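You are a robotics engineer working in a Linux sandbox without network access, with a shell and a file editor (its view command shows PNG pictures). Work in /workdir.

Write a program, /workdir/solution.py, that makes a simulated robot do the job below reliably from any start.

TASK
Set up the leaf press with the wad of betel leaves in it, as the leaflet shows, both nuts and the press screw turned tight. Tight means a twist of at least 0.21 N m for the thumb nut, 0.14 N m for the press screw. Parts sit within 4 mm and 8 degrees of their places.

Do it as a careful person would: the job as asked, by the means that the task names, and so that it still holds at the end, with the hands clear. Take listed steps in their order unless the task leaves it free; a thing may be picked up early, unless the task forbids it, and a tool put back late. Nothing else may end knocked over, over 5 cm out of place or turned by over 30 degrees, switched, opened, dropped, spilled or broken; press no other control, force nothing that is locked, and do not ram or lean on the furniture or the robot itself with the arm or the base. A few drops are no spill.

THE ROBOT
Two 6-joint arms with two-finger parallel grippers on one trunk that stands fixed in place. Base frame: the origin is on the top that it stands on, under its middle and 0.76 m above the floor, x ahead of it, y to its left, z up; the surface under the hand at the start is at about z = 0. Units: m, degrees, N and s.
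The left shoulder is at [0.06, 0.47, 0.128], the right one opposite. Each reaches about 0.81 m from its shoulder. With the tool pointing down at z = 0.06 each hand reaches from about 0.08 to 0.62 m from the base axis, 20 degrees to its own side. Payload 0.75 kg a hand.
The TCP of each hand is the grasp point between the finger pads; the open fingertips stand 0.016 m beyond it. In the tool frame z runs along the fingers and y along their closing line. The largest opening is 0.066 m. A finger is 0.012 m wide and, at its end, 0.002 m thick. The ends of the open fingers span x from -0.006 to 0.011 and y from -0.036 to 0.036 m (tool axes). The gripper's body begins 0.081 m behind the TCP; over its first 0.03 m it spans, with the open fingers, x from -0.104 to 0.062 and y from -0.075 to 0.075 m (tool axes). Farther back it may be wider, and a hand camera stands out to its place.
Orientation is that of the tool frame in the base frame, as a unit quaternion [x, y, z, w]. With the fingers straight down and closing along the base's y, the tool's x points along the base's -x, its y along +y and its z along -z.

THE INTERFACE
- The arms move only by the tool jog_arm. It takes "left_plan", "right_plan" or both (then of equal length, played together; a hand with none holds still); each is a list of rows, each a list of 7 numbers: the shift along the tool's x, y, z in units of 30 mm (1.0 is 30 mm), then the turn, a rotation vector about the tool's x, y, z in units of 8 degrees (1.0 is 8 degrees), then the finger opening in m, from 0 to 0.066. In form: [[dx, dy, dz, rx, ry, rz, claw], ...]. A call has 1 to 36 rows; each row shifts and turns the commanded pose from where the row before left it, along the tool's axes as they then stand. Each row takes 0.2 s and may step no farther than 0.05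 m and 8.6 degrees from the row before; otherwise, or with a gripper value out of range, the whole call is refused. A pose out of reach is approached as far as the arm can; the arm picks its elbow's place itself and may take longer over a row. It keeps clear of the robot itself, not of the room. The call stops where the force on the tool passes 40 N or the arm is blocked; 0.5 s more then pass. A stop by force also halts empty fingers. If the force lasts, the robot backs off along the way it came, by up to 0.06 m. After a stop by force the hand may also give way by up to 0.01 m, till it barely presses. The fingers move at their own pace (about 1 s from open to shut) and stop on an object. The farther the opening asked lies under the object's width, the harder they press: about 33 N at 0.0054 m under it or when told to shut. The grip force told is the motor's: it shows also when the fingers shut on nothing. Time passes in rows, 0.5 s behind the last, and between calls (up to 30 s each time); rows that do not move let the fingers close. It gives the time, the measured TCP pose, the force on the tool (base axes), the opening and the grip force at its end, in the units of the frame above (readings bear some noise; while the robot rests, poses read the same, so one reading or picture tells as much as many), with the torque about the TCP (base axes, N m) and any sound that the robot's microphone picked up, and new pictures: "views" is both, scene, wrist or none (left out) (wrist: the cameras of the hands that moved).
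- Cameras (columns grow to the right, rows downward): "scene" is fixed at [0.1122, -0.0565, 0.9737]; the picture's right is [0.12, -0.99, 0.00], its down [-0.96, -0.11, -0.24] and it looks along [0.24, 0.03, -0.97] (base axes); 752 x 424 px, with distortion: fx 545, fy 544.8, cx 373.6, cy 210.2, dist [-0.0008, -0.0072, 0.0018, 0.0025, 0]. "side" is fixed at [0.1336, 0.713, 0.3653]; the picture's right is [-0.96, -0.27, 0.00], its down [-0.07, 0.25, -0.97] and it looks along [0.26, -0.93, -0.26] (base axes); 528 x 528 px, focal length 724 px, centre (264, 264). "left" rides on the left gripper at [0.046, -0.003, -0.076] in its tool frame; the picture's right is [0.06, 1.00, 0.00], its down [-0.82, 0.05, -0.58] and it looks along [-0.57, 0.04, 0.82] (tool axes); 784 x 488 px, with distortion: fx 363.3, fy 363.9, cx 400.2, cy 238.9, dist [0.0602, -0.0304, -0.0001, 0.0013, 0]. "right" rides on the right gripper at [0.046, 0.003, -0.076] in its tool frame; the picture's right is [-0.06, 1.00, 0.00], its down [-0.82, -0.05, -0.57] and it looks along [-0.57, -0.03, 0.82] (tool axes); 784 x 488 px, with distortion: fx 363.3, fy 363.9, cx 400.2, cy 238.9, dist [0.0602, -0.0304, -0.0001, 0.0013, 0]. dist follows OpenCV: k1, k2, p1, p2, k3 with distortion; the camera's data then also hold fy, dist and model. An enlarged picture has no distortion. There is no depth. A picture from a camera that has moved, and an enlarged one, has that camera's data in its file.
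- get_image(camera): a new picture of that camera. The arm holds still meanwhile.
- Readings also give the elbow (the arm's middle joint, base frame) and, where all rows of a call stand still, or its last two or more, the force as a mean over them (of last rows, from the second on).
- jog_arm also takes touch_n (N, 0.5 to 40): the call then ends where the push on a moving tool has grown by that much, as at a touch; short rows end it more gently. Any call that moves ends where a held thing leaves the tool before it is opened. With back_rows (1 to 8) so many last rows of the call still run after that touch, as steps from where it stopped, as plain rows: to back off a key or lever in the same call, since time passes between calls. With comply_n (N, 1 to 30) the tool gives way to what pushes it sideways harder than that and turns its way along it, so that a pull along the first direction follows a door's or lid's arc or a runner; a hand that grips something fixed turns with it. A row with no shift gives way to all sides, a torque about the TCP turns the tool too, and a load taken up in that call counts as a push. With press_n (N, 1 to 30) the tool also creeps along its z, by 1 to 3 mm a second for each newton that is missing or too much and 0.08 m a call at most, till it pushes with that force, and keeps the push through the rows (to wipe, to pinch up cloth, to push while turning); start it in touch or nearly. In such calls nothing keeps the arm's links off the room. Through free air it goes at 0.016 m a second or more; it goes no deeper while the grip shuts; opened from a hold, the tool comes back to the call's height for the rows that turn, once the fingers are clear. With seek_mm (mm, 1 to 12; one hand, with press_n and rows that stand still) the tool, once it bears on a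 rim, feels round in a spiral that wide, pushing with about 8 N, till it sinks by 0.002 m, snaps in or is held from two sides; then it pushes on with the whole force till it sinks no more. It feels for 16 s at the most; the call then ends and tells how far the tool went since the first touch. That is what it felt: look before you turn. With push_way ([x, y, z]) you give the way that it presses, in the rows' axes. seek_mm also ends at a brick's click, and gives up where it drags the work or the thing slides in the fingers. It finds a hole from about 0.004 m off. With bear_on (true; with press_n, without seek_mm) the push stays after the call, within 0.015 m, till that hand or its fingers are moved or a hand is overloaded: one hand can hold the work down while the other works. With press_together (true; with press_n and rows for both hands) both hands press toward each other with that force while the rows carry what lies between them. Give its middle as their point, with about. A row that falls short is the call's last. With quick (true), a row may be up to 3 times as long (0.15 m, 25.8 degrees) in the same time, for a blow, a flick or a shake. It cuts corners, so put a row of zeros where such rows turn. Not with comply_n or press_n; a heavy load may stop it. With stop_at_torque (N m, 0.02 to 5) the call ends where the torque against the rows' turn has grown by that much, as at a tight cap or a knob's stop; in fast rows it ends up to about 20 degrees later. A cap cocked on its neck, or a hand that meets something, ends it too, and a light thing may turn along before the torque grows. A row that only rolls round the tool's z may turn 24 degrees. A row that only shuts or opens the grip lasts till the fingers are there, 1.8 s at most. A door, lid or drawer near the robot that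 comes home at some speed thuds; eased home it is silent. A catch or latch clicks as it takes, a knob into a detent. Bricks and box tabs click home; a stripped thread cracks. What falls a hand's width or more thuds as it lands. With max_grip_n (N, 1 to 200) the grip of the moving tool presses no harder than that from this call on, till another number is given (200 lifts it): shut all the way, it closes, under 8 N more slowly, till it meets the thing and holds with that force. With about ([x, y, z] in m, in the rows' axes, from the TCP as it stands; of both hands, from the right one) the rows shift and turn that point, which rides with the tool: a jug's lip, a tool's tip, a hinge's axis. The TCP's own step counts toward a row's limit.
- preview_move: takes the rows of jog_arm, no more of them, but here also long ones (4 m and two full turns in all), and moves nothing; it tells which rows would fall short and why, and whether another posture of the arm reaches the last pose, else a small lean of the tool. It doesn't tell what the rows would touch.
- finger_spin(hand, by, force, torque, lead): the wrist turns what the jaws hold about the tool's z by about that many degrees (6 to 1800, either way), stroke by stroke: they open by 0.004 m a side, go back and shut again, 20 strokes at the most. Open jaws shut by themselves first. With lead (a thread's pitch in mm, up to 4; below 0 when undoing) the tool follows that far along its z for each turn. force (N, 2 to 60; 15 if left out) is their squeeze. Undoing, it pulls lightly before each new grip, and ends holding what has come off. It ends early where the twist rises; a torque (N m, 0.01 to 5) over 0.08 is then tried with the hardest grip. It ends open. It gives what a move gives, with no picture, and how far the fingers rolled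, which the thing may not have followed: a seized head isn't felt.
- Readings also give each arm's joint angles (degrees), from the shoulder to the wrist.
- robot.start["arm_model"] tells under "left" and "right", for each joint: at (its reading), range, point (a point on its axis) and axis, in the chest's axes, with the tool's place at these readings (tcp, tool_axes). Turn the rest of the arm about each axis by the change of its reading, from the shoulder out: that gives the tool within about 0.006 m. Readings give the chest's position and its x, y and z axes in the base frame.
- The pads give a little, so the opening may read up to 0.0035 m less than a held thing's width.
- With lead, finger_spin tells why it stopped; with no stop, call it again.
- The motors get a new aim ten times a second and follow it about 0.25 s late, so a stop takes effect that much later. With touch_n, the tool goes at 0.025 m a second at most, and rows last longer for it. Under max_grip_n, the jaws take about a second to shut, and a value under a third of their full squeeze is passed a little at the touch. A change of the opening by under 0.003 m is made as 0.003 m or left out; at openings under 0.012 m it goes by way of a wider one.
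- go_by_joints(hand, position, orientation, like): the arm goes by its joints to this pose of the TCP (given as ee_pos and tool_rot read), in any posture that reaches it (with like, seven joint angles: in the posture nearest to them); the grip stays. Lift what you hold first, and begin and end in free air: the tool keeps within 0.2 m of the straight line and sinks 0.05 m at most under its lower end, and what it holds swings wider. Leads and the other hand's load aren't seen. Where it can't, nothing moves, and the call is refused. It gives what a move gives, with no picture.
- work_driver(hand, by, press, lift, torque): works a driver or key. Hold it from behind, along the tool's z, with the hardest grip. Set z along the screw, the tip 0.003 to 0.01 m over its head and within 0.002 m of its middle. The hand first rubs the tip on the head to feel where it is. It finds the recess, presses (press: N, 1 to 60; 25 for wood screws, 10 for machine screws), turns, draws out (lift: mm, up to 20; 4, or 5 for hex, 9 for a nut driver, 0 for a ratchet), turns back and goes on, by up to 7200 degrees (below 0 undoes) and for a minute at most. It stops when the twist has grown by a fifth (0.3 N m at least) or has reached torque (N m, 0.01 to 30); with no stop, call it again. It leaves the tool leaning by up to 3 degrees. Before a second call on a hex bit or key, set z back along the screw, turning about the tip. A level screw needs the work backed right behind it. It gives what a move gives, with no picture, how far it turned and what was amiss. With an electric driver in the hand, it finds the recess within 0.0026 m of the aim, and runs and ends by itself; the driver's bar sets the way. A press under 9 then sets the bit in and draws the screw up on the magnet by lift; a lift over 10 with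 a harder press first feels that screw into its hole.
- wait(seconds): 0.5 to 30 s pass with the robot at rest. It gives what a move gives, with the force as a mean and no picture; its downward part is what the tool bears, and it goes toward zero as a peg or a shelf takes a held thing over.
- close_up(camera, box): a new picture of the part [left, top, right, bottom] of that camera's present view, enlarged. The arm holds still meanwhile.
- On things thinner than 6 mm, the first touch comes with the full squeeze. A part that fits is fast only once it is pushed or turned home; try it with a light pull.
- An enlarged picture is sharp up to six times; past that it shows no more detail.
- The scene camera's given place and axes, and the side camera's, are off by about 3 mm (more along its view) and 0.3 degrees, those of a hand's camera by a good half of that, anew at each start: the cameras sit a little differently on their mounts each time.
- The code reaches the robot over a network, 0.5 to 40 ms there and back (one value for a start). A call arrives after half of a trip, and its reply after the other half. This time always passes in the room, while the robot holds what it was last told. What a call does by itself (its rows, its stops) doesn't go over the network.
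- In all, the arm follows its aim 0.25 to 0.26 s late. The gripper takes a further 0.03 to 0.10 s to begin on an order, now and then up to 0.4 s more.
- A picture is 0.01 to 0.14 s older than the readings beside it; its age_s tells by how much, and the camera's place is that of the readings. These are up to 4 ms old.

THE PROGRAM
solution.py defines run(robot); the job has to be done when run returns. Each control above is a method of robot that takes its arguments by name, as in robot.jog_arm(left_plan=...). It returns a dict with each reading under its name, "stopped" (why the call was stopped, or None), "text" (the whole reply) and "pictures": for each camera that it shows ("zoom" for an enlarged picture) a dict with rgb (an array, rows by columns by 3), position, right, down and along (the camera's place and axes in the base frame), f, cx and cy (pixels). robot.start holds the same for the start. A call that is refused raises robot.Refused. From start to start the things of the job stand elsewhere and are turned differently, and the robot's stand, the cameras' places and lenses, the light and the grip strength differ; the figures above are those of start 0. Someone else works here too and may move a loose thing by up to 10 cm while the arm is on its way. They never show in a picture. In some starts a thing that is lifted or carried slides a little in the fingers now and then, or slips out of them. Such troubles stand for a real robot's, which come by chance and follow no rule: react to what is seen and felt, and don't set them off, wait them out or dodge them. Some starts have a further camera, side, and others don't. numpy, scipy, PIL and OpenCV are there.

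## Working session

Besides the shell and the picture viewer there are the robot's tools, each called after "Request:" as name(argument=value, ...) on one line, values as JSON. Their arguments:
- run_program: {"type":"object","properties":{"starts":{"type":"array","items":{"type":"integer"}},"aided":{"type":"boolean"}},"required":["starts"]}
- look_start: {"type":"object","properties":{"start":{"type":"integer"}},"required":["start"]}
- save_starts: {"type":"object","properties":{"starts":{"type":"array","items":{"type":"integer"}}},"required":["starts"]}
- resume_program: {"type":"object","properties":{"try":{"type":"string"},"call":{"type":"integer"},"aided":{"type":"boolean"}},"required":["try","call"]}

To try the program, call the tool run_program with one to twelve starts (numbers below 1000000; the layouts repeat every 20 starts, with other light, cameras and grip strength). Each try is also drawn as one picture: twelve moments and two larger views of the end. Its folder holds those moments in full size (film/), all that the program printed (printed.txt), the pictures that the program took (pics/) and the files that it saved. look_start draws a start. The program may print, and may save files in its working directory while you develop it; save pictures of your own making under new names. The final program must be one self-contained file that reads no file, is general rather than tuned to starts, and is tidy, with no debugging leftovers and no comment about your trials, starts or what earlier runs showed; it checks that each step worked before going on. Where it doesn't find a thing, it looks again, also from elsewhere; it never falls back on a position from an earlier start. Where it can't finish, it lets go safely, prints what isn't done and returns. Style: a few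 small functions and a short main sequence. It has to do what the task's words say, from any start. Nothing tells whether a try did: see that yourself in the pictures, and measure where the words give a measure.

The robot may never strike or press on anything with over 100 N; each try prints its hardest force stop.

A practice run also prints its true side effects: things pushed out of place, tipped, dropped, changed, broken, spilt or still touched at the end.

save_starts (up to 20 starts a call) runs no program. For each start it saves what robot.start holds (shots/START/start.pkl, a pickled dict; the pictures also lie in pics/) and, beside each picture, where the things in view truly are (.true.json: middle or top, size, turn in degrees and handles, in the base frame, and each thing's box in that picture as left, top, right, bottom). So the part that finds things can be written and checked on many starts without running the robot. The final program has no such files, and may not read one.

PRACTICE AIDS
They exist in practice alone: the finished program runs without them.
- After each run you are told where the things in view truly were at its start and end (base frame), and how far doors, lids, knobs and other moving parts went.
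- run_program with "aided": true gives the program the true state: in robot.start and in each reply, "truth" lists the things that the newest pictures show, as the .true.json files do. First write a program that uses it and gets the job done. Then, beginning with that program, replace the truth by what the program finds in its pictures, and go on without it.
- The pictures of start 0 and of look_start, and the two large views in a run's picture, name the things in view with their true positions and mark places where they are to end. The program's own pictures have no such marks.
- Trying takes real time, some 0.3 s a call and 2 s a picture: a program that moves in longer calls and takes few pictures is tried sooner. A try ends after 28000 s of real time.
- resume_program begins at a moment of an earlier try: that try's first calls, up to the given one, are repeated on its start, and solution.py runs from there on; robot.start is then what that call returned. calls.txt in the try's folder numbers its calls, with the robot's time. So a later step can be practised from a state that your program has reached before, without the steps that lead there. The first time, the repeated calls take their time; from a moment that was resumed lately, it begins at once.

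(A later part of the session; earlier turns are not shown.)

```bash
cd /workdir && cat src/e_parts.py src/f_fit.py src/f_room.py src/h_plan.py
```

```text
POST_X = 62.0
BOARD = ((-160, -52.5, 0), (160, 52.5, 8))
POST = [(0, 16), (7.2, 16), (7.2, 118), (4, 118), (4, 141.7), (2.8, 143), (0, 143)]
SHAPES = {
    "blue board": Shape([], [BOARD]),
    "teal board": Shape([(75, [(13, 8), (13, 34), (6.5, 34)])], [BOARD] + [((x - 4, -48, 8), (x + 4, -8, 18)) for x in (-30, -110)]),
    "frame": Shape([(0, [(34, 16), (34, 22.5), (31, 22.5), (31, 16)]), (POST_X, POST), (-POST_X, POST)], [((-85, -48, 3), (85, 48, 16))], 4.5),
    "beaker": Shape([(0, [(0, 0), (27.5, 0), (29, 1.5), (29, 52), (27.3, 51.2), (27.3, 2), (0, 2)])]),
    "basket": Shape([(0, [(0, 0), (22, 0), (24.3, 3), (24.3, 30), (31, 30), (31, 33), (24.3, 33), (24.3, 49), (22.1, 47), (22.1, 2), (0, 2)])]),
    "wad": Shape([(0, [(0, 0), (14.6, 0), (15.6, 4), (15.6, 12), (14.8, 17.7), (0, 17.7)])], soft=True),
    "piston": Shape([(0, [(0, 0), (19, 0), (20.4, 1), (20.4, 8.8), (8, 12), (8, 44.3), (0, 44.3)])]),
    "crossbar": Shape([(0, [(12, 11), (12, 14), (7.6, 14)]), (POST_X, [(4.8, 11)]), (-POST_X, [(4.8, 11)])], [((-80, -15, 0.5), (80, 15, 11))], 1),
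    "nut": Shape([(0, [(4.2, 0), (8, 0), (8, 5.8), (13.65, 5.8), (13.02, 14), (4.2, 14)])]),
    "screw": Shape([(0, [(0, 0), (4, 0), (5.8, 3.5), (5.8, 24), (11, 24), (11, 28), (6, 28), (6, 46), (17.6, 46), (20.35, 49), (20.35, 59),
                         (17.6, 62), (0, 62)])], lobed=46),
}


class Fingers:
    """The outlines of the two finger ends in the tool frame."""
    LINES = np.array([[(7.5, 0, 16.9), (-0.7, 0, 16.9)], [(-1.7, 0, 16.9), (-16.7, 4.1, -25)], [(8.5, 4.2, 14), (14.6, 15.8, -15)]]) / 1000
    WEDGE = np.array([(-1.7, 0, 17), (8.5, 0, 17), (8.5, 3, 17), (-21, 5, -36), (19, 5, -36), (19, 24, -36), (-21, 24, -36)]) / 1000
    ROOT = np.array([(x, y, z) for x in (-22, 30) for y in (5, 26) for z in (-42, -66)]) / 1000
    lobed, middle = np.inf, np.zeros(3)

    def __init__(self, opening):
        self.both = lambda P: [(P + (0, opening / 2, 0)) * (1, side, 1) for side in (1, -1)]

    def edges(self, eye, spacing):
        lines = np.vstack(self.both(self.LINES))
        a, b = np.repeat(lines, 14, axis=0).transpose(1, 0, 2)
        return a + (b - a) * np.tile(np.linspace(0.1, 1, 14), len(lines))[:, None], unit(b - a)


FINGER = np.vstack([frustum((-3, 0, 9.5, 3, 17), (-21, 5, 19, 24, -36), 4), frustum((-21, 5, 19, 24, -36), (-22, 5, 30, 26, -75), 8)]) / 1000
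BODY = np.vstack([frustum((x0, -y, x1, y, z0), (x0, -y, x1, y, z1), 9) for x0, x1, y, z0, z1 in
                  ((-25, 25, 75, -75, -112), (25, 64, 14, -74, -102), (-106, -25, 35, -105, -145), (-38, 38, 42, -112, -240))]) / 1000


def hand_points(opening):
    finger = FINGER + (0, opening / 2, 0)
    return np.vstack([finger, finger * (1, -1, 1), BODY])
def sample(img, uv):
    uv = uv.astype(np.float32)
    return cv2.remap(img, uv[..., 0], uv[..., 1], cv2.INTER_LINEAR)


def slopes(view):
    if view.slopes is None:
        img = blur(view.rgb.astype(np.float32), 0.8)
        level = blur(img.mean(axis=2), 3)[..., None] + 25
        view.slopes = [cv2.Scharr(img, cv2.CV_32F, *way) / (32 * level) for way in ((1, 0), (0, 1))]
    return view.slopes


def edge_marks(view, shape, T, width, others):
    """Per model edge point: how it moves across the edge with the pose, and the picture's edges near it."""
    eye = view.eye
    pixel = np.linalg.norm(T[:3, 3] - eye) / view.K[0, 0]
    P, tangent = shape.edges(apply(inv(T), eye), max(3 * pixel, 0.0015, width / 2))
    P, tangent = apply(T, P), tangent @ T[:3, :3].T
    uv = view.project(P)
    keep = sample(view.free, uv[None])[0] == 255
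    for other, place in others:
        keep &= ~other.hides(apply(inv(place), P), apply(inv(place), eye), 0.16)
    if keep.sum() < 6:
        return None
    P, tangent, uv = P[keep], tangent[keep], uv[keep]
    along = unit(view.project(P + 1e-4 * tangent) - uv + 1e-12)
    normal = along[:, ::-1] * (1, -1)
    G = np.stack([((view.project(P + 1e-5 * e) - uv) * normal).sum(axis=1) * 1e5 for e in np.eye(3)], axis=1)
    sigma = max(width / pixel, 0.9)
    t = np.arange(-np.ceil(2.5 * sigma) - 1, np.ceil(2.5 * sigma) + 2)
    spots = uv[:, None] + normal[:, None] * t[:, None]
    gx, gy = (sum(sample(g, spots + k * along[:, None]) for k in (-1.2, 0, 1.2)) / 3 for g in slopes(view))
    across, aside = (np.linalg.norm(gx * n[:, None, :1] + gy * n[:, None, 1:], axis=2) for n in (normal, along))
    a, b, c = across[:, :-2], across[:, 1:-1], across[:, 2:]
    strength = b ** 2 / (b ** 2 + 6 * aside[:, 1:-1] ** 2 + 0.045 ** 2) * ((b >= a) & (b > c))
    strength *= sample(view.free, spots[:, 1:-1]) == 255
    offset = t[1:-1] + np.clip(0.5 * (c - a) / (2 * b - a - c + 1e-9), -0.5, 0.5)
    return np.c_[G, np.cross(P - T[:3, 3], G)], offset, strength, sigma, keep.mean(), along


def coverage(hits, tangents):
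    """The share of the edge points that were found, with edges of all directions counting alike."""
    doubled = (tangents @ (1, 1j)) ** 2
    spread = lambda weights: (weights @ abs(doubled)) ** 2 - 0.9 * abs(weights @ doubled) ** 2
    return np.sqrt(spread(hits) / spread(np.ones(len(tangents))))


def fit(shape, T, views, spread, widths=(0.002, 0.001, 0.0005, 0.0003), others=(), about=None):
    """Lays the shape's edges on the pictures' edges. spread: how far each of the six pose values may be off; lobes turn freely.
    Gives the pose, the share of the edges that were found, and the share that was in sight."""
    about, binds = T if about is None else about, np.eye(6)
    if shape.lobed < np.inf:
        binds[3:, 3:] -= 0.95 * np.outer(T[:3, 2], T[:3, 2])
    stiff = binds @ np.diag(1 / np.square(spread)) @ binds
    found = sight = 0.0
    views = [view for view in views if view.shows(apply(T, shape.middle), -0.3 * view.free.shape[0])]
    for width in widths:
        marks = [m for m in (edge_marks(view, shape, T, width, others) for view in views) if m]
        if not marks:
            return T, 0.0, 0.0
        x, away = np.zeros(6), gap(T, about)
        for _ in range(5):
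            H, g, hits = stiff.copy(), -stiff @ (away + x), []
            for J, offset, strength, sigma, *_ in marks:
                miss = offset - (J @ x)[:, None]
                w = strength * np.exp(-0.5 * (miss / sigma) ** 2)
                weight = 1 / (w.sum(axis=1) + 0.15) / (2.5 * sigma) ** 2
                H += J.T @ (J * (w.sum(axis=1) * weight)[:, None])
                g += J.T @ ((w * miss).sum(axis=1) * weight)
                hits.append(w.max(axis=1))
            x += np.linalg.solve(H, g)
        T = nudge(T, x)
        found = np.average([coverage(hit, m[5]) for hit, m in zip(hits, marks)], weights=[len(hit) for hit in hits])
        sight = max(m[4] for m in marks)
    return T, found, sight
class Room:
    """How high things stand over each spot of the table, to keep the hand clear of them."""
    CORNER, SIZE, STEP = np.array([-0.2, -0.78]), (640, 1040), 0.0015
    MARGINS = (1, 2, 4, 8)

    def __init__(self, things, dishes):
        x, y = self.CORNER[:, None, None] + np.mgrid[:self.SIZE[0], :self.SIZE[1]] * self.STEP
        self.height = np.where((np.hypot(x, y) < 0.05) | ((x < 0) & (abs(y) < 0.05)), 1, 0).astype(np.float32)
        boards = np.vstack([thing.points for thing in things if "board" in thing.kind])
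        self.far = boards[:, 0].max()
        self.height = np.maximum(self.height, np.clip((x - self.far - 0.015) * 1.5, 0, 0.28)).astype(np.float32)
        self.sides = boards[:, 1].min() - 0.015, boards[:, 1].max() + 0.015
        np.maximum.at(self.height, self.cells(dishes[(dishes[:, 1] < self.sides[0]) | (dishes[:, 1] > self.sides[1])]), 0.03)
        for thing in things:
            P = apply(thing.T, thing.shape.skin)
            np.maximum.at(self.height, self.cells(P), P[:, 2].astype(np.float32))
        self.wider = np.stack([cv2.dilate(self.height, disc(r)) for r in self.MARGINS], axis=-1)

    def cells(self, P):
        return tuple(np.clip(((P[:, :2] - self.CORNER) / self.STEP + 0.5).astype(int), 0, np.array(self.SIZE) - 1).T)

    def clearance(self, P, above=0.001):
        """How many of the sideways margins these points keep."""
        return int((self.wider[self.cells(P)] + above < P[:, 2:]).all(axis=0).sum())

    def risk(self, P):
        """What it costs to pass with these points."""
        room = (P[:, 2:] - self.wider[self.cells(P)]).min(axis=0)
        return (10, 1, 0.2, 0.03, 0)[(room > (-0.002, 0.002, 0.008, 0.02)).sum()] + 3 * self.trespass(P)

    def ground(self, P):
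        """The lowest and the highest of what lies under these points and close around them."""
        around = np.vstack([P + (x, y, 0) for x in (-0.004, 0.004) for y in (-0.004, 0.004)])
        heights = self.height[self.cells(around)]
        return heights.min(), heights.max()

    def bears(self, P, slack):
        """Whether a thing with these points rests on something, neither in the air nor inside something else."""
        sunk = self.height[self.cells(P)] - P[:, 2]
        return sunk.max() > -slack and (sunk > slack).mean() < 0.25

    def between_boards(self, P):
        return (P[..., 1] > self.sides[0] - 0.02) & (P[..., 1] < self.sides[1] + 0.02) & (P[..., 0] < self.far + 0.02)

    def trespass(self, P):
        """How far the points reach, low down, past the boards' outer edges, where the other dishes stand."""
        y = P[P[:, 2] < 0.055, 1]
        return max(0, self.sides[0] - y.min(), y.max() - self.sides[1]) if len(y) else 0

    def in_sight(self, eye, point):
        P = between(point + unit(eye - point) * 0.012, eye, 0.003)
        return self.clearance(P) > 1
PADS, TIPS = 0.003, 0.0169  # the middle of the pads along the tool's x, and the finger ends along its z
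SIGHT = np.array([-0.47, 0, 0.88])  # from the hand's camera to the pads
TURNING = (45, -45, 60, -60, 75, -75, 90, -90, 105, -105, 120, -120, 135, -135)
# kind: the squeeze, and its grips: the width there, the fingers' opening round that, the height on the part's axis,
# how far the finger ends go past that, and the leans of the tool from the axis
GRIPS = {
    "beaker": (15, [(0.058, 0.066, 0.046, 0.005, (0, 15, -15)), (0.058, 0.066, 0.026, 0.006, TURNING)]),
    "basket": (15, [(0.0486, 0.06, 0.043, 0.006, (0, 15, -15)), (0.0486, 0.06, 0.018, 0.006, TURNING[6:]), (0.0486, 0.06, 0.041, 0.005, TURNING[:6])]),
    "wad": (1.2, [(0.033, 0.048, 0.011, 0.0035, (0, 15, -15)), (0.033, 0.048, 0.009, 0.004, TURNING[:8])]),
    "piston": (10, [(0.016, 0.032, 0.039, 0.007, (0, 15, -15, 30, -30)), (0.016, 0.032, 0.027, 0.005, TURNING)]),
    "crossbar": (30, [(0.03, 0.042, 0.0055, 0.0025, (0, 15, -15, 25, -25))]),
    "nut": (19, [(0.027, 0.04, 0.009, 0.005, (0, 6, -6, 20, -20, 35, -35)), (0.027, 0.04, 0.009, 0.004, TURNING),
                 (0.016, 0.032, 0.002, 0.003, (135, -135, 150, -150))]),
    "screw": (22, [(0.04, 0.057, 0.054, 0.01, (0, 6, -6, 20, -20)), (0.04, 0.057, 0.054, 0.008, TURNING),
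                   (0.012, 0.028, 0.01, 0.007, TURNING[10:] + (150, -150))]),
}
# kind: how far it goes down its thread, the thread's pitch, and the twist that is asked for
THREADS = {"nut": (0.0065, 0.00125, 0.21), "screw": (0.01, 0.00175, 0.14)}


class Thing:
    """T: its pose, None while it is held or not found. views: the hand's pictures that last showed it.
    origin: where it was last picked up. not_at: spots where it was looked for in vain. askew: it may lie tilted without showing it."""

    def __init__(self, kind):
        self.kind, self.shape = kind, SHAPES[kind]
        self.T = self.in_hand = self.seat = self.origin = None
        self.views, self.not_at, self.seated, self.askew = [], [], False, False

    @property
    def points(self):
        return apply(self.T, self.shape.points)

    @property
    def middle(self):
        return apply(self.T, self.shape.middle)

    def at_seat(self, T):
        """Whether the part at T stands upright in its seat, or on its thread."""
        if self.seat.host.T is None:
            return False
        off = apply(T, self.shape.middle) - apply(self.seat.T, self.shape.middle)
        return np.linalg.norm(off[:2]) < 0.006 and T[2, 2] > 0.95 and -0.025 < off[2] < 0.012

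    def spins(self, T, grasp, sway):
        """Turns about its own axis that leave the part at T as it is. Where it lies, they keep the fingers level, within sway steps."""
        if self.kind == "crossbar":
            return np.array([0, np.pi])
        steps = np.arange(24) if abs(T[2, 2]) > 0.5 else np.add.outer((0, 12), np.arange(-sway, sway + 1)).ravel()
        return np.arctan2(T[2, 1], T[2, 0]) + np.arctan2(grasp.T[0, 1], grasp.T[1, 1]) + SPINS[steps]


class Place:
    """A pose for a part, on a host or on the table. rim: how high over it the part may meet an edge.
    floor: how high over it the finger ends have to stay. snug: it leaves the part next to no play. tipped: the part falls flat from it."""

    def __init__(self, local, host=None, rim=0.0, floor=-1.0, snug=False, tipped=False):
        self.local, self.host, self.rim, self.floor, self.snug, self.tipped, self.misses = local, host, rim, floor, snug, tipped, 0

    @property
    def T(self):
        return self.host.T @ self.local if self.host else self.local

    def fall(self, grasp):
        """From how high a part in this grasp has to be let go."""
        return max(0, self.floor - apply(grasp.T, grasp.hand)[:, 2].min())


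class Grasp:
    """The tool's pose T in a part's frame, the hand's points as it opens there, and what speaks against this grasp and against seating with it.
    The camera should look at a thread aslant from above, and the wad falls straightest from upright fingers."""

    def __init__(self, kind, T, width, opening, cost=0):
        self.T, self.width, self.opening, self.cost, self.hand = T, width, opening, cost, hand_points(opening)
        self.lean, steep = np.degrees(np.arccos(np.clip(-T[2, 2], -1, 1))), -T[2, :3] @ SIGHT
        self.seating = max(0, 25 * (steep - 0.87), 12 * (0.4 - steep)) if kind in THREADS else float(kind == "wad" and self.lean > 5)
        if abs(T[2, 1]) > 0.14 or self.lean > (100 if kind in THREADS else 35):
            self.seating = np.inf


def grasps(kind):
    """The tool leans about its closing line and, to take a bar that lies askew by its edges or its faces, rolls.
    Low parts may be taken less deep, and the bar off its middle."""
    ways = [(0, 0, lean, *grip) for *grip, leans in GRIPS[kind][1] for lean in leans]
    if kind == "crossbar":
        ways += [(0, roll, 0, 0.03, 0.042, 0.0055, 0.0045) for roll in (12, -12, 20, -20)]
        ways = [(x, *way[1:]) for way in ways for x in (0, 0.02, -0.02)]
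        ways += [(x, roll, 0, 0.011, 0.022, 0.0055, -0.005) for roll in (82, -82, 90, -90) for x in (0.023, -0.023)]
    return [Grasp(kind, pose(rot([np.radians(roll), 0, 0]) @ turn_y(np.radians(lean)) @ DOWN, (x, 0, height)) @ pose(p=(-PADS, 0, depth - less - TIPS)),
                  width, opening, 40 * abs(x) + 400 * less + 0.3 * (0 < abs(lean) < 10) + 0.03 * min(abs(roll), 90 - abs(roll)))
            for x, roll, lean, width, opening, height, depth in ways for less in (0, 0.0025)[:1 + (kind in ("crossbar", "nut"))]]


def held_grasp(arm):
    return Grasp(arm.held.kind, inv(arm.held.in_hand), arm.width, arm.width + 0.012)


def effort(arm, room, hand, tool, lift):
    """How hard it is to work at this tool pose, and to leave it backward or upward; infinite where it can't be done."""
    cost = arm.strain(tool)
    if cost == np.inf or arm.strain(backed(tool, 0.015)) == np.inf:
        return np.inf
    P = apply(tool, hand)
    margin = min(room.clearance(P), room.clearance(P - 0.02 * tool[:3, 2]))
    return max(cost, arm.strain(lifted(tool, lift))) + (np.inf, 2.5, 0.8, 0.2, 0)[margin] + 25 * room.trespass(P)


def best_spin(arm, grasp, room, thing, place=None, lift=0.03):
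    """The effort of taking the part with this grasp, or of leaving it at the place, and the part's easiest turn for that."""
    extra = grasp.seating if place is thing.seat else 0
    if extra == np.inf:
        return extra, 0
    T, lift = (lifted(place.T, place.fall(grasp)), max(0, place.rim - place.fall(grasp)) + 0.012) if place else (thing.T, lift)
    tools = [(spun(T, angle) @ grasp.T, angle) for angle in thing.spins(T, grasp, 0 if place else 2)]
    return min((extra + effort(arm, room, grasp.hand, tool, lift) + 0.05 * abs(arm.true.solve(tool) - arm.q).max(), angle) for tool, angle in tools)


def stands(room, kind):
    """Free level places to set a part down on, upright and lying, or the bar flat and tipped, the roomiest first."""
    tall = cv2.distanceTransform((room.height < 0.01).astype(np.uint8), cv2.DIST_L2, 3) * room.STEP
    spots = np.array([(x, y, 0) for x in np.arange(0.1, room.far - 0.03, 0.015) for y in np.arange(room.sides[0] + 0.04, room.sides[1] - 0.04, 0.015)])
    spots = spots[np.argsort(0.15 * abs(spots[:, 1]) - np.minimum(tall[room.cells(spots)], 0.09))]
    bar = kind == "crossbar"
    stances = [(0, yaw) for yaw in (SPINS[:12:3] if bar else SPINS[:int(kind != "screw")])]
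    stances += [(angle, yaw) for yaw in SPINS[::3] for angle in ((30, 50) if bar else LOOKS[kind][3][:1])]
    places = []
    for angle, yaw in stances:
        T, taken = resting(kind, angle, yaw, np.zeros(3)), []
        P = apply(T, SHAPES[kind].points[::3])
        for spot in spots:
            if len(taken) < (3 if angle or bar else 8) and all(np.linalg.norm(spot - other) > 0.08 for other in taken):
                low, high = room.ground(P * 1.15 + spot)
                if high < min(0.009, low + 0.001) and room.clearance(P + spot + UP * 0.012) == 4:
                    taken.append(spot)
                    places.append(Place(pose(T[:3, :3], T[:3, 3] + spot + UP * high), tipped=bar and angle > 0))
    return places


def route(arms, room, thing):
    """The first move of the easiest way for the part to its seat, straight or with new grasps at stops on the table:
    the arm, its grasp, and the place to bring the part to."""
    efforts = lambda holds, places: np.array([[best_spin(*hold, room, thing, place)[0] for hold in holds] for place in places])
    holds = [(arm, grasp) for grasp in grasps(thing.kind) for arm in arms]
    first = [(arm, held_grasp(arm)) for arm in arms if arm.held] or holds
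    costs = np.array([grasp.cost for _, grasp in holds])
    taking = efforts(holds, [None])[0] + costs if first is holds else 0
    places = [thing.seat]
    total = taking + efforts(first, places)
    if total.min() > 2.5 or thing.askew:
        places += stands(room, thing.kind)
        table = efforts(holds, places)
        hops = (table[:, None] + table[None] + costs).min(axis=2) + 2
        onward = np.where([place.tipped for place in places], 8, np.r_[0, hops[1:, 0]])
        for _ in range(2):
            onward = np.minimum(onward, (hops + onward).min(axis=1))
        total = taking + (table if first is holds else efforts(first, places)) + onward[:, None]
        total[0] += 50 * thing.askew
    if total.min() == np.inf:
        raise Trouble(f"no way to bring the {thing.kind} to its place")
    place, hold = np.unravel_index(total.argmin(), total.shape)
    return *first[hold], places[place]


def viewpoint(arm, room, point, distance, unlike=()):
    """A clear tool pose from which the hand's camera sees the point, from another side than the views in unlike."""
    options, cloud = [], arm.cloud() if arm.held else hand_points(OPEN)
    for yaw in SPINS:
        for far, lean in ((1, 0), (1, -0.3), (1, 0.3), (1.15, 0.15), (1.3, 0), (1.3, 0.35), (1.7, 0), (1.7, 0.35), (1.7, -0.35)):
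            R = turn_z(yaw) @ turn_y(-lean) @ DOWN
            way = R @ arm.eye[:3, 2]
            T = pose(R, point - way * distance * far - R @ arm.eye[:3, 3])
            same = max([way @ unit(point - view.eye) for view in unlike], default=0)
            cost = arm.strain(T) + 2 * far + 0.2 * abs(arm.true.solve(T) - arm.q).max() + 15 * max(0, same - 0.85)
            options.append((cost, len(options), T))
    for cost, _, T in sorted(options):
        P = apply(T, cloud)
        if cost < np.inf and P[:, 2].min() > 0.068 and room.clearance(P, 0.025) == 4 and room.in_sight(apply(T, arm.eye[:3, 3]), point):
            return T
    return None
```

```bash
cd /workdir && cat src/a_cam.py src/d_shape.py; cat exp/trace.py dev.py lg rs ed.py
```

```text
import copy
import functools

import numpy as np
import cv2
from scipy.optimize import least_squares
from scipy.spatial.transform import Rotation

UP = np.array([0.0, 0.0, 1.0])
SPINS = np.radians(np.arange(0, 360, 15))


def unit(v):
    v = np.asarray(v, float)
    return v / np.linalg.norm(v, axis=-1, keepdims=True)


def rot(v):
    return cv2.Rodrigues(np.asarray(v, float))[0]


def rotvec(R):
    return Rotation.from_matrix(R).as_rotvec()


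def pose(R=None, p=(0, 0, 0)):
    T = np.eye(4)
    T[:3, :3] = np.eye(3) if R is None else R
    T[:3, 3] = p
    return T


def inv(T):
    return pose(T[:3, :3].T, -T[:3, :3].T @ T[:3, 3])


def apply(T, P):
    return np.asarray(P) @ T[:3, :3].T + T[:3, 3]


def nudge(T, x):
    return pose(rot(x[3:6]) @ T[:3, :3], T[:3, 3] + x[:3])


def near(spot, reach):
    return lambda P: np.linalg.norm(P[..., :2] - spot[:2], axis=-1) < reach


def blur(img, sigma):
    return cv2.GaussianBlur(img, (0, 0), sigma)


def disc(r):
    return cv2.getStructuringElement(cv2.MORPH_ELLIPSE, (2 * r + 1, 2 * r + 1))


def grey_of(rgb):
    """The colour that a grey of middle brightness has in this picture."""
    c = np.log(blur(rgb.astype(np.float32), 1.5)[::4, ::4].reshape(-1, 3) + 8)
    c = c[c[:, 1] > np.percentile(c[:, 1], 35)]
    tint = c - c[:, 1:2]
    middle = np.median(tint, axis=0)
    for width in (0.15, 0.1, 0.07, 0.07):
        middle = np.average(tint, axis=0, weights=np.exp(-0.5 * ((tint - middle) ** 2).sum(axis=1) / width ** 2) + 1e-9)
    return np.exp(middle + np.percentile(c[:, 1], 35))


class View:
    """A picture without distortion, and the camera's pose T."""

    def __init__(self, pic, white=None):
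        self.K = np.array([[pic["f"], 0, pic["cx"]], [0, pic.get("fy", pic["f"]), pic["cy"]], [0, 0, 1.0]])
        self.rgb = np.ascontiguousarray(pic["rgb"])
        self.free = np.full(self.rgb.shape[:2], 255, np.uint8)
        if "dist" in pic:
            self.rgb, self.free = (cv2.undistort(a, self.K, np.asarray(pic["dist"], float)) for a in (self.rgb, self.free))
        self.free = cv2.erode(self.free, disc(3), borderValue=0)
        axes = np.array([pic["right"], pic["down"], pic["along"]], float).T
        self.T = self.told = pose(Rotation.from_matrix(axes).as_matrix(), pic["position"])
        self.white = grey_of(self.rgb) if white is None else white
        self.slopes = self.greens = None

    @property
    def eye(self):
        return self.T[:3, 3]

    def shows(self, point, border=0):
        uv = self.project(point)
        return bool(np.all(uv > border) and np.all(uv < np.array(self.free.shape[::-1]) - border))

    def project(self, P, T=None):
        q = apply(inv(self.T if T is None else T), P)
        return (q[..., :2] / np.maximum(q[..., 2:], 1e-3)) * self.K[[0, 1], [0, 1]] + self.K[:2, 2]

    def cover(self, P, margin, T=None):
        """Takes the convex outline of these points out of the usable part of the picture."""
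        hull = cv2.convexHull(np.clip(self.project(P, T), -9000, 9000).astype(np.int32))
        cv2.fillConvexPoly(self.free, hull, 0)
        cv2.polylines(self.free, [hull], True, 0, max(1, int(2 * margin)))

    def ortho(self, img, corner, size, step, z=0.0, T=None):
        Ti = inv(self.T if T is None else T)
        plane = np.array([[step, 0, corner[0]], [0, step, corner[1]], [0, 0, z], [0, 0, 1]])
        return cv2.warpPerspective(img, self.K @ Ti[:3] @ plane, size, flags=cv2.INTER_LINEAR | cv2.WARP_INVERSE_MAP)


def gap(A, B):
    """Shift and turn that take pose B to pose A."""
    return np.r_[A[:3, 3] - B[:3, 3], rotvec(A[:3, :3] @ B[:3, :3].T)]
BOX_EDGES = [np.roll(np.diag([1, a, b]), axis, axis=1) for axis in range(3) for a in (1, -1) for b in (1, -1)]


class Shape:
    """Turned pieces (x of the axis, outline of (radius, z) points) and boxes (lowest corner, highest corner), in mm.
    From the height lobed on, a piece has six lobes. Of a soft shape, and of a well rounded box, only the outline shows."""

    def __init__(self, turned, boxes=(), rounding=0.5, lobed=np.inf, soft=False):
        self.rounding, self.lobed, self.soft = rounding / 1000, lobed / 1000, soft
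        self.turned = [(x / 1000, np.array(outline, float) / 1000) for x, outline in turned]
        self.boxes = np.array(boxes, float).reshape(-1, 2, 3) / 1000
        self.tables = []
        for _, outline in self.turned:
            table = np.zeros((1200, 200), np.uint8)
            cv2.fillPoly(table, [np.round((outline + (0, 0.1)) * 4000).astype(np.int32)], 1)
            self.tables.append(cv2.erode(table, disc(1)) > 0)
        self.skin, self.pieces = np.vstack(self.surfaces(0.001)), self.surfaces(0.006)
        self.points = np.vstack(self.pieces)
        self.middle = UP * self.points[:, 2].max() / 2

    def swell(self, angle, z):
        return 1 + 0.072 * np.cos(6 * angle) * (z >= self.lobed)

    def ring(self, x, r, z, angles):
        r = r * self.swell(angles, z)
        return np.c_[x + r * np.cos(angles), r * np.sin(angles), z + 0 * angles]

    def surfaces(self, spacing):
        """Points all over each piece."""
        pieces = []
        for x, outline in self.turned:
            a = np.linspace(0, 2 * np.pi, 8 + int(2 * np.pi * outline[:, 0].max() / spacing))
            steps = np.vstack([outline[:1]] + [between(p, q, spacing) for p, q in zip(outline, outline[1:])])
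            pieces.append(np.vstack([self.ring(x, r, z, a) for r, z in steps]))
        return pieces + [frustum((*lo[:2], *hi[:2], lo[2]), (*lo[:2], *hi[:2], hi[2]), spacing) for lo, hi in self.boxes]

    def inside(self, P):
        row = np.clip((P[..., 2] + 0.1) * 4000 + 0.5, 0, 1199).astype(int)
        hit = np.zeros(P.shape[:-1], bool)
        for (x, _), table in zip(self.turned, self.tables):
            r = np.hypot(P[..., 0] - x, P[..., 1])
            if self.lobed < np.inf:
                r /= self.swell(np.arctan2(P[..., 1], P[..., 0]), P[..., 2])
            hit |= table[row, np.minimum(r * 4000 + 0.5, 199).astype(int)]
        for lo, hi in self.boxes:
            hit |= np.square(P - np.clip(P, lo + self.rounding, hi - self.rounding)).sum(axis=-1) < (self.rounding - 3e-4) ** 2
        return hit

    def hides(self, P, eye, reach=0.09):
        steps = 0.0008 + reach * np.linspace(0, 1, 48) ** 1.6
        return self.inside(P[:, None] + unit(eye - P)[:, None] * steps[:, None]).any(axis=1)

    def facing(self, x, low, high, angles, eye):
        """Above zero where the band between two points of an outline faces the eye."""
        at, on = (self.ring(x, *(low + high) / 2, angles + step) for step in (0, 0.001))
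        return (np.cross(on - at, self.ring(x, *high, angles) - at) * (eye - at)).sum(axis=1)

    def edges(self, eye, spacing):
        """Points on the edges and outlines that the eye sees, and their tangents."""
        points, tangents, lines = [], [], []
        for x, outline in self.turned:
            for i in np.flatnonzero(outline[:, 0] > 0):
                a = np.linspace(0, 2 * np.pi, max(12, int(2 * np.pi * outline[i, 0] / spacing)), endpoint=False)
                if self.soft:
                    a = a[self.facing(x, *outline[i - 1:i + 1], a, eye) * self.facing(x, *outline[i:i + 2], a, eye) < 0]
                points.append(self.ring(x, *outline[i], a))
                tangents.append(unit(self.ring(x, *outline[i], a + 0.001) - points[-1]))
            for low, high in zip(outline, outline[1:]):
                if high[1] - low[1] > 0.003 and low[0] > 0:
                    a = np.linspace(0, 2 * np.pi, 49)
                    f = self.facing(x, low, high, a, eye)
                    i = np.flatnonzero(f[:-1] * f[1:] < 0)
                    a = a[i] + a[1] * f[i] / (f[i] - f[i + 1])
                    lines += zip(self.ring(x, *low, a), self.ring(x, *high, a))
        for lo, hi in self.boxes:
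            half = (hi - lo) / 2 - self.rounding
            for along, a, b in BOX_EDGES:
                at = (lo + hi) / 2 + half * (a + b)
                u, v = (eye - at) @ a, (eye - at) @ b
                if u * v < 0 or (u > 0 and self.rounding < 0.002):
                    at += self.rounding * unit(abs(v) * a + abs(u) * b if u * v < 0 else a + b)
                    lines.append((at - half * along, at + half * along))
        for a, b in np.array(lines):
            n = max(1, int(np.linalg.norm(b - a) / spacing))
            points.append(a + (b - a) * ((np.arange(n) + 0.5) / n)[:, None])
            tangents.append(np.tile(unit(b - a), (n, 1)))
        points, tangents = np.vstack(points), np.vstack(tangents)
        seen = ~self.hides(points, eye)
        return points[seen], tangents[seen]


class Detail:
    """The edges of a shape close around one point of it."""
    lobed = np.inf

    def __init__(self, shape, middle):
        self.shape, self.middle = shape, middle

    def edges(self, eye, spacing):
        points, tangents = self.shape.edges(eye, spacing / 2)
        close = np.linalg.norm(points - self.middle, axis=1) < 0.016
        return points[close], tangents[close]


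def between(a, b, spacing):
    a, b = np.asarray(a, float), np.asarray(b, float)
    return np.linspace(a, b, 2 + int(np.abs(b - a).max() / spacing))


def frustum(first, last, spacing):
    """Points on the body between two level rectangles, each given as (x0, y0, x1, y1, z)."""
    points, layers = [], between(first, last, spacing)
    for i, (x0, y0, x1, y1, z) in enumerate(layers):
        grid = np.stack(np.meshgrid(between(x0, x1, spacing), between(y0, y1, spacing), z), axis=-1)[:, :, 0]
        points += [grid.reshape(-1, 3)] if i in (0, len(layers) - 1) else [grid[0], grid[-1], grid[:, 0], grid[:, -1]]
    return np.vstack(points)
import pickle,time,sys,os,traceback
LOG=open('log.txt','w'); KEEP=[]; S=dict(calls=0,truth=[],bench=None,part=None,ease=None,t0=time.process_time())
np.set_printoptions(suppress=True,precision=1,linewidth=200,floatmode='fixed',sign=' ')
NAMES={'leaf press frame':'frame','juice beaker':'beaker','strainer basket':'basket','betel leaf wad':'wad','piston':'piston','crossbar':'crossbar','thumb nut':'nut','press screw':'screw','strainer board':'blue board','crossbar board':'teal board'}
def log(*a): print(f"{S['calls']:3d}",*a,file=LOG,flush=True)
def v3(v): return '['+' '.join(f'{x:.1f}' for x in v)+']'
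def fmt(T): return 'None' if T is None else f"{v3(T[:3,3]*1000)} t{np.degrees(np.arccos(np.clip(T[2,2],-1,1))):.0f} y{np.degrees(np.arctan2(T[1,0],T[0,0])):.0f}"
def fg(d): return v3(d[:3]*1000)+v3(np.degrees(d[3:]))
def truths(*only): return '; '.join(f"{NAMES[t['name']]} {[round(v*1000) for v in t['centre']]} y{t['yaw']:.0f} t{t.get('tilt',0):.0f}" for t in S['truth'] if NAMES.get(t['name']) in only)
class Proxy:
    def __init__(s,r): s.r=r; s.start=r.start; s.Refused=r.Refused
    def __getattr__(s,name):
        def call(**k):
            if S['calls']>S.get('cap',1100) or S.get('prints',0)>S.get('pcap',9): raise SystemError('dev cap')
            r=getattr(s.r,name)(**k); S['calls']+=1; S['clock']=r.get('clock',S.get('clock',0))
            if r.get('truth') and r.get('pictures'): S['truth']=r['truth']
            extra={a:b for a,b in r.items() if b and a not in('text','pictures','truth','clock') and not a.startswith(('left_','right_','chest')) and 'joints allow' not in a and not a.startswith(('stopped in','stops so far'))}
            if name=='finger_spin' and not S.get('spun'): S['spun']=1; log(r['text'][-700:])
            if extra: log('   !',name,{a:b for a,b in k.items() if 'plan' not in a},extra)
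            return r
        return call
def wrap(owner,name,after=None,before=None):
    f=owner[name] if isinstance(owner,dict) else getattr(owner,name)
    def g(*a,**k):
        caller=sys._getframe(1).f_code.co_name
        if caller=='<genexpr>': caller=sys._getframe(2).f_code.co_name
        m=before(*a,**k) if before else None
        r=f(*a,**k)
        if after: after(r,m,caller,*a,**k)
        return r
    if isinstance(owner,dict): owner[name]=g
    else: setattr(owner,name,g)
G=globals()
def after_look(v,b,c,arm,cloth):
    B=S['bench']; log('  look',arm.side[0],c,'learnt' if S.get('learnt') else 'NOT learnt',fg(gap(arm.tool,b)),'|',truths(S['part'].kind if S['part'] else '',*(['frame'] if c in('sits','grip') and S['part'].kind in THREADS else [])))
    KEEP.append(dict(call=S['calls'],side=arm.side,T=v.T,white=v.white,eye=arm.eye,width=arm.width,things=[(t.kind,t.T) for t in B.known()],held=arm.held and (arm.held.kind,arm.held.in_hand),truth=S['truth']))
wrap(Arm,'look',after_look,lambda arm,c:arm.tool)
wrap(Arm,'learn',lambda r,*a:S.update(learnt=r))
FITS=[]
def after_fit(r,m,c,kind,tries,views,*a,**k):
    if c in('search','inspect'): FITS.append((r[1],fmt(r[0]))); return
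    if c=='confirm' and (r[1]>.25 and np.linalg.norm(gap(r[0],tries[0])[:3])<.001 or r[2]<.3): return
    if c=='slid' and len(tries)<8 and np.linalg.norm(gap(r[0],tries[0])[:3])<.0015 and r[1]>.3: return
    log('   fit',c,kind,f'{r[1]:.2f}/{r[2]:.2f}',fg(gap(r[0],tries[0])),len(tries))
def fits():
    best=sorted(FITS,reverse=True); FITS.clear(); return ' '.join(f'{s:.2f}' for s,_ in best[:4])+(' best '+best[0][1] if best else '')
wrap(Bench,'search',lambda r,m,c,B,t,*a,**k:(log('   search',c,t.kind,fits(),f'-> {len(r)}'),FITS.extend(m)),lambda *a,**k:(FITS[:],FITS.clear())[0])
wrap(G,'best_fit',after_fit)
MOUTH=[]
wrap(G,'fit',lambda r,m,c,sh,T,*a,**k:isinstance(sh,Detail) and MOUTH.append(r[1:]))
wrap(Bench,'sight',lambda r,m,c,B,pl,v:(log('   sight',fg(gap(pl.T,m)),'mouth %.2f/%.2f'%max(MOUTH) if MOUTH else ''),MOUTH.clear()),lambda B,pl,v:pl.T)
def lean(T): return f"lean {np.degrees(np.arctan2(-T[0,2]*0+np.hypot(T[0,2],T[1,2]),-T[2,2])):.0f} h{apply(T,UP*TIPS)[2]*1000:.0f}"
wrap(G,'route',lambda r,m,c,arms,room,th:log(' route',th.kind,r[0].side,lean(r[1].T),'SEAT' if r[2] is th.seat else 'stand '+fmt(r[2].T),f'{time.process_time()-m:.1f}s'),lambda *a:time.process_time())
def ease_before(arm,goal,way=-UP,point=(0,0,.02),**k): S['ease']=(goal,point,way,[]); return S['calls']
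def ease_after(r,m,c,arm,goal,way=-UP,point=(0,0,.02),**k):
    steps=S['ease'][3]; S['ease']=None
    log('  ease',f'left {r*1000:.1f}',fg(gap(goal@pose(p=point),arm.tool@pose(p=point))),' '.join(steps))
wrap(Arm,'ease',ease_after,ease_before)
def play_after(r,m,c,arm,rows,**k):
    if S['ease']:
        goal,point,way,steps=S['ease']; d=gap(goal@pose(p=point),arm.tool@pose(p=point))[:3]; l=d@way
        steps.append(f'{l*1000:.1f}/{np.linalg.norm(d-l*way)*1000:.1f}/{arm.force[2]:.0f}')
wrap(Arm,'play',play_after)
wrap(Arm,'travel',lambda r,m,c,arm,goal,room:log('  travel',arm.side[0],c,v3(goal[:3,3]*1000),f'tilt {np.degrees(np.arccos(min(1,-goal[2,2]))):.0f} miss',fg(gap(goal,arm.tool))))
wrap(Arm,'fingers',lambda r,m,c,arm,o,f=None:log('  fingers',c,f'{o*1000:.0f} -> {arm.width*1000:.1f}',arm.reply[arm.side+'_finger_force'],fg(gap(arm.tool,m))),lambda arm,*a:arm.tool)
wrap(Arm,'seek',lambda r,m,c,arm:log('  seek moved',fg(gap(arm.tool,m))),lambda arm:arm.tool)
wrap(Bench,'inspect',lambda r,m,c,B,p,**k:log(' inspect',p.kind,fits(),'lost:',[q.kind for q in B.parts if q.T is None]))
wrap(Bench,'survey',lambda r,m,c,B:log(' survey',c,truths(*NAMES.values())))
wrap(Arm,'roll',lambda r,m,c,arm,a,**k:log('  roll',c,f'{np.degrees(a):.0f} J6 {np.degrees(arm.q[5]):.1f} twist {arm.twist:.2f} w{arm.width*1000:.1f} F',v3(arm.force),v3((arm.tool-m)[:3,3]*1000),'STOP'*r),lambda arm,*a,**k:arm.tool)
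wrap(G,'sits',lambda r,m,c,B,p:log(' sits',p.kind,r))
class Pick(pickle.Pickler):
    def persistent_id(s,o):
        if isinstance(o,Proxy): return 'robot'
        if isinstance(o,type) and G.get(o.__name__) is o and o.__name__!='Rotation': return 'class:'+o.__name__
        if isinstance(o,Shape): return 'shape:'+[k for k,v in SHAPES.items() if v is o][0]
        if isinstance(o,Cloth) and not getattr(s,'all',0): return 'cloth'
        if isinstance(o,View): o.slopes=o.greens=None
def thaw(path,robot,cloth=None):
    class Un(pickle.Unpickler):
        def persistent_load(s,i): return robot if i=='robot' else cloth if i=='cloth' else G[i[6:]] if i.startswith('class') else SHAPES[i[6:]]
    return Un(open(path,'rb')).load()
def checkpoint(B):
    if not os.path.exists('cloth.pkl'):
        p=Pick(open('cloth.pkl','wb')); p.all=1; p.dump((B.cloth,B.scene))
    C=copy.copy(B); C.scene=C.first=None
    for a in B.arms: a.reply=None
    for t in B.parts:
        if t.seated: t.views=[]
    Pick(open(f"ck{S['calls']}.pkl",'wb')).dump(C)
def mount_before(B,p):
    S['part']=p; checkpoint(B); log('=== MOUNT',p.kind,f"t {S.get('clock',0):.0f}",f"cpu {time.process_time()-S['t0']:.0f}s")
wrap(G,'mount',None,mount_before)
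wrap(G,'tighten',None,lambda B,p:(checkpoint(B),log('=== TIGHTEN',p.kind)))
_print=print
def print(*a,**k):
    if 'file' not in k: log('PRINT',*a); S['prints']=S.get('prints',0)+1
    _print(*a,**k)
RESUME=None
_run=run; _init=Bench.__init__; _begin=Bench.begin; _steps=steps
def run(robot):
    robot=Proxy(robot)
    def init(B,r):
        S['bench']=B
        if not RESUME: return _init(B,r)
        cloth,scene=thaw(f'/workdir/runs/{RESUME[0]}/cloth.pkl',r)
        B.__dict__.update(thaw(f'/workdir/runs/{RESUME[0]}/ck{RESUME[1]}.pkl',r,cloth).__dict__); B.scene=scene; B.first=scene[0]; S['calls']=RESUME[1]
        Bench.begin=lambda B:None
        G['steps']=lambda B:[p for p in _steps(B) if not p.seated]
    Bench.__init__=init
    try: _run(robot)
    except SystemError: log('DEV CAP'); _print('dev cap')
    except Exception:
        log(traceback.format_exc()); raise
    finally: pickle.dump(KEEP,open('keep.pkl','wb')); log('END',f"cpu {time.process_time()-S['t0']:.0f}s mem",__import__('resource').getrusage(0).ru_maxrss//1024)
import sys,pickle,json,glob,time,os
for f in sorted(glob.glob('/workdir/src/[a-y]_*.py')): exec(compile(open(f).read(),f,'exec'))
from mont import mont
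np.set_printoptions(suppress=True,precision=2,linewidth=200,floatmode='fixed',sign=' ')
def draw(v,items,z=2,crop=False,txt=None):
    im=cv2.resize(v.rgb[:,:,::-1],None,fx=z,fy=z,interpolation=cv2.INTER_CUBIC)
    for sh,T in items:
        P,_=sh.edges(apply(inv(T),v.T[:3,3]),max(.0012,5/z*np.linalg.norm(T[:3,3]-v.T[:3,3])/v.K[0,0]))
        uv=(v.project(apply(T,P))+.5)*z-.5
        for p in np.round(uv).astype(int):
            if 0<=p[0]<im.shape[1]-1 and 0<=p[1]<im.shape[0]-1: im[p[1]:p[1]+2,p[0]:p[0]+2]=(255,0,255)
    if crop:
        c=(uv.min(0)+uv.max(0))/2; h=int((uv.max(0)-uv.min(0)).max()*.58)+4
        im=cv2.getRectSubPix(im,(2*h,2*h),(float(int(c[0])+.5),float(int(c[1])+.5)))
        im=cv2.resize(im,(crop,crop),interpolation=cv2.INTER_AREA)
    if txt: cv2.putText(im,txt,(3,14),0,.45,(0,255,255),1)
    return im
def Rz(a): return rot([0,0,np.radians(a)])
def load(path):
    def un(o):
        if isinstance(o,(tuple,list)) and len(o)==2 and isinstance(o[0],str) and o[0]=='view':
            v=View.__new__(View); v.slopes=v.greens=None; v.__dict__.update(o[1]); v.white=getattr(v,'white',None) if hasattr(v,'white') else grey_of(v.rgb); return v
        if isinstance(o,(list,tuple)): return [un(x) for x in o]
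        if isinstance(o,dict): return {k:un(v) for k,v in o.items()}
        return o
    return un(pickle.load(open(path,'rb')))
def looks(run):
    """(keep entry, View) for each hand look of a traced run"""
    K=pickle.load(open(f'/workdir/runs/{run}/keep.pkl','rb'))
    fs=[f for f in sorted(glob.glob(f'/workdir/runs/{run}/pics/*.json'),key=lambda f:int(os.path.basename(f).split('_')[0])) if f.endswith(('left.json','right.json')) and not os.path.basename(f).startswith('000')]
    fs=fs[-len(K):] if len(fs)>len(K) else fs
    for k,f in zip(K,fs):
        def get(k=k,f=f):
            pic=json.load(open(f)); pic['rgb']=cv2.imread(f[:-4]+'png')[:,:,::-1]
            v=View(pic,k['white']); fi=Fingers(k['width'])
            for piece in fi.both(Fingers.WEDGE)+fi.both(Fingers.ROOT): v.cover(piece,3,k['eye'])
            v.T=k['T']; return v
        yield k,get
NAMES={'leaf press frame':'frame','juice beaker':'beaker','strainer basket':'basket','betel leaf wad':'wad','piston':'piston','crossbar':'crossbar','thumb nut':'nut','press screw':'screw','strainer board':'blue board','crossbar board':'teal board'}
def pic(f):
    p=json.load(open(f[:-4]+'.json' if f.endswith('.png') else f)); p['rgb']=cv2.imread(f.rsplit('.',1)[0]+'.png')[:,:,::-1]; return p
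def surveys(run):
    """list of [whole, zooms...] per survey"""
    fs=sorted(glob.glob(f'/workdir/runs/{run}/pics/*.json'),key=lambda f:int(os.path.basename(f).split('_')[0])); out=[]; white=None
    for f in fs:
        b=os.path.basename(f)
        if b.startswith('000') or 'true' in b: continue
        if b.endswith('scene.json'): out.append([f])
        elif b.endswith('zoom.json'): out[-1].append(f)
    return out
def views_of(fs,white=None):
    w=View(pic(fs[0]),white); return [w]+[View(pic(f),w.white) for f in fs[1:]]
def fake_bench(views):
    B=Bench.__new__(Bench); B.arms=fake_arms(); B.boards=[Thing("blue board"),Thing("teal board")]; B.frame=Thing('frame')
    B.parts=[Thing(k) for k in ("crossbar","basket","beaker","piston","wad","screw","nut","nut")]; B.scene=views; steps(B)
    for b in B.boards: b.T=find_board(b.kind,views[1:] or views)
    B.cloth=None; B.frame.T=B.search(B.frame,views)[0]; return B
def truth0(start): return json.load(open(f'/workdir/shots/{start%20}/pics/000_scene.true.json'))['things']
def fmt(T): return 'None' if T is None else f"{np.round(T[:3,3]*1000,1)} t{np.degrees(np.arccos(np.clip(T[2,2],-1,1))):.0f}"
def thawed(run,call):
    """the bench of a traced run at a checkpoint"""
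    G=globals()
    def thaw(path,cloth=None):
        class Un(pickle.Unpickler):
            def persistent_load(s,i): return None if i=='robot' else cloth if i=='cloth' else G[i[6:]] if i.startswith('class') else SHAPES[i[6:]]
        return Un(open(path,'rb')).load()
    cloth,scene=thaw(f'/workdir/runs/{run}/cloth.pkl'); B=thaw(f'/workdir/runs/{run}/ck{call}.pkl',cloth); B.scene=scene; B.first=scene[0]
    if not hasattr(cloth,'dishes'): B.cloth=Cloth(scene,B.known())
    for t in B.parts: t.origin=None
    return B,steps(B)
def near_truth(T,kind,truth):
    m=apply(T,SHAPES[kind].middle); d=[np.linalg.norm(m-t['centre']) for t in truth if NAMES.get(t['name'])==kind]
    return min(d)*1000 if d else np.nan
def fake_arms():
    class A: held=None
    out=[A(),A()]
    for a,y in zip(out,(.47,-.47)): a.told=Linkage(np.array([.06,y,.128]))
    return out
#!/bin/bash
# usage: lg run from to
grep -v "! jog_arm {[^}]*} {\"[a-z]* joints allow a turn about the tool's z of\": \[[-0-9., ]*\]}$" /workdir/runs/$1/log.txt | awk -v a=${2:-0} -v b=${3:-99999} '$1+0>=a && $1+0<=b' | grep -v "${SKIP:-zzzz}" | sed "s/\"[a-z]* joints allow a turn about the tool's z of\": \[[-0-9., ]*\]//" | cut -c1-${W:-230}
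#!/bin/bash
# usage: rs run call   (build for resume)
cd /workdir; echo "RESUME=('$1',$2)" > /tmp/resume.py; ./build.sh exp/trace.py /tmp/resume.py "${@:3}"
def sub(f,a,b,n=1):
    p='/workdir/src/'+f+'.py' if '/' not in f else '/workdir/'+f; s=open(p).read()
    assert s.count(a)>=1,(f,'missing',a[:60]); assert n!=1 or s.count(a)==1,(f,'many',a[:60])
    open(p,'w').write(s.replace(a,b))
```

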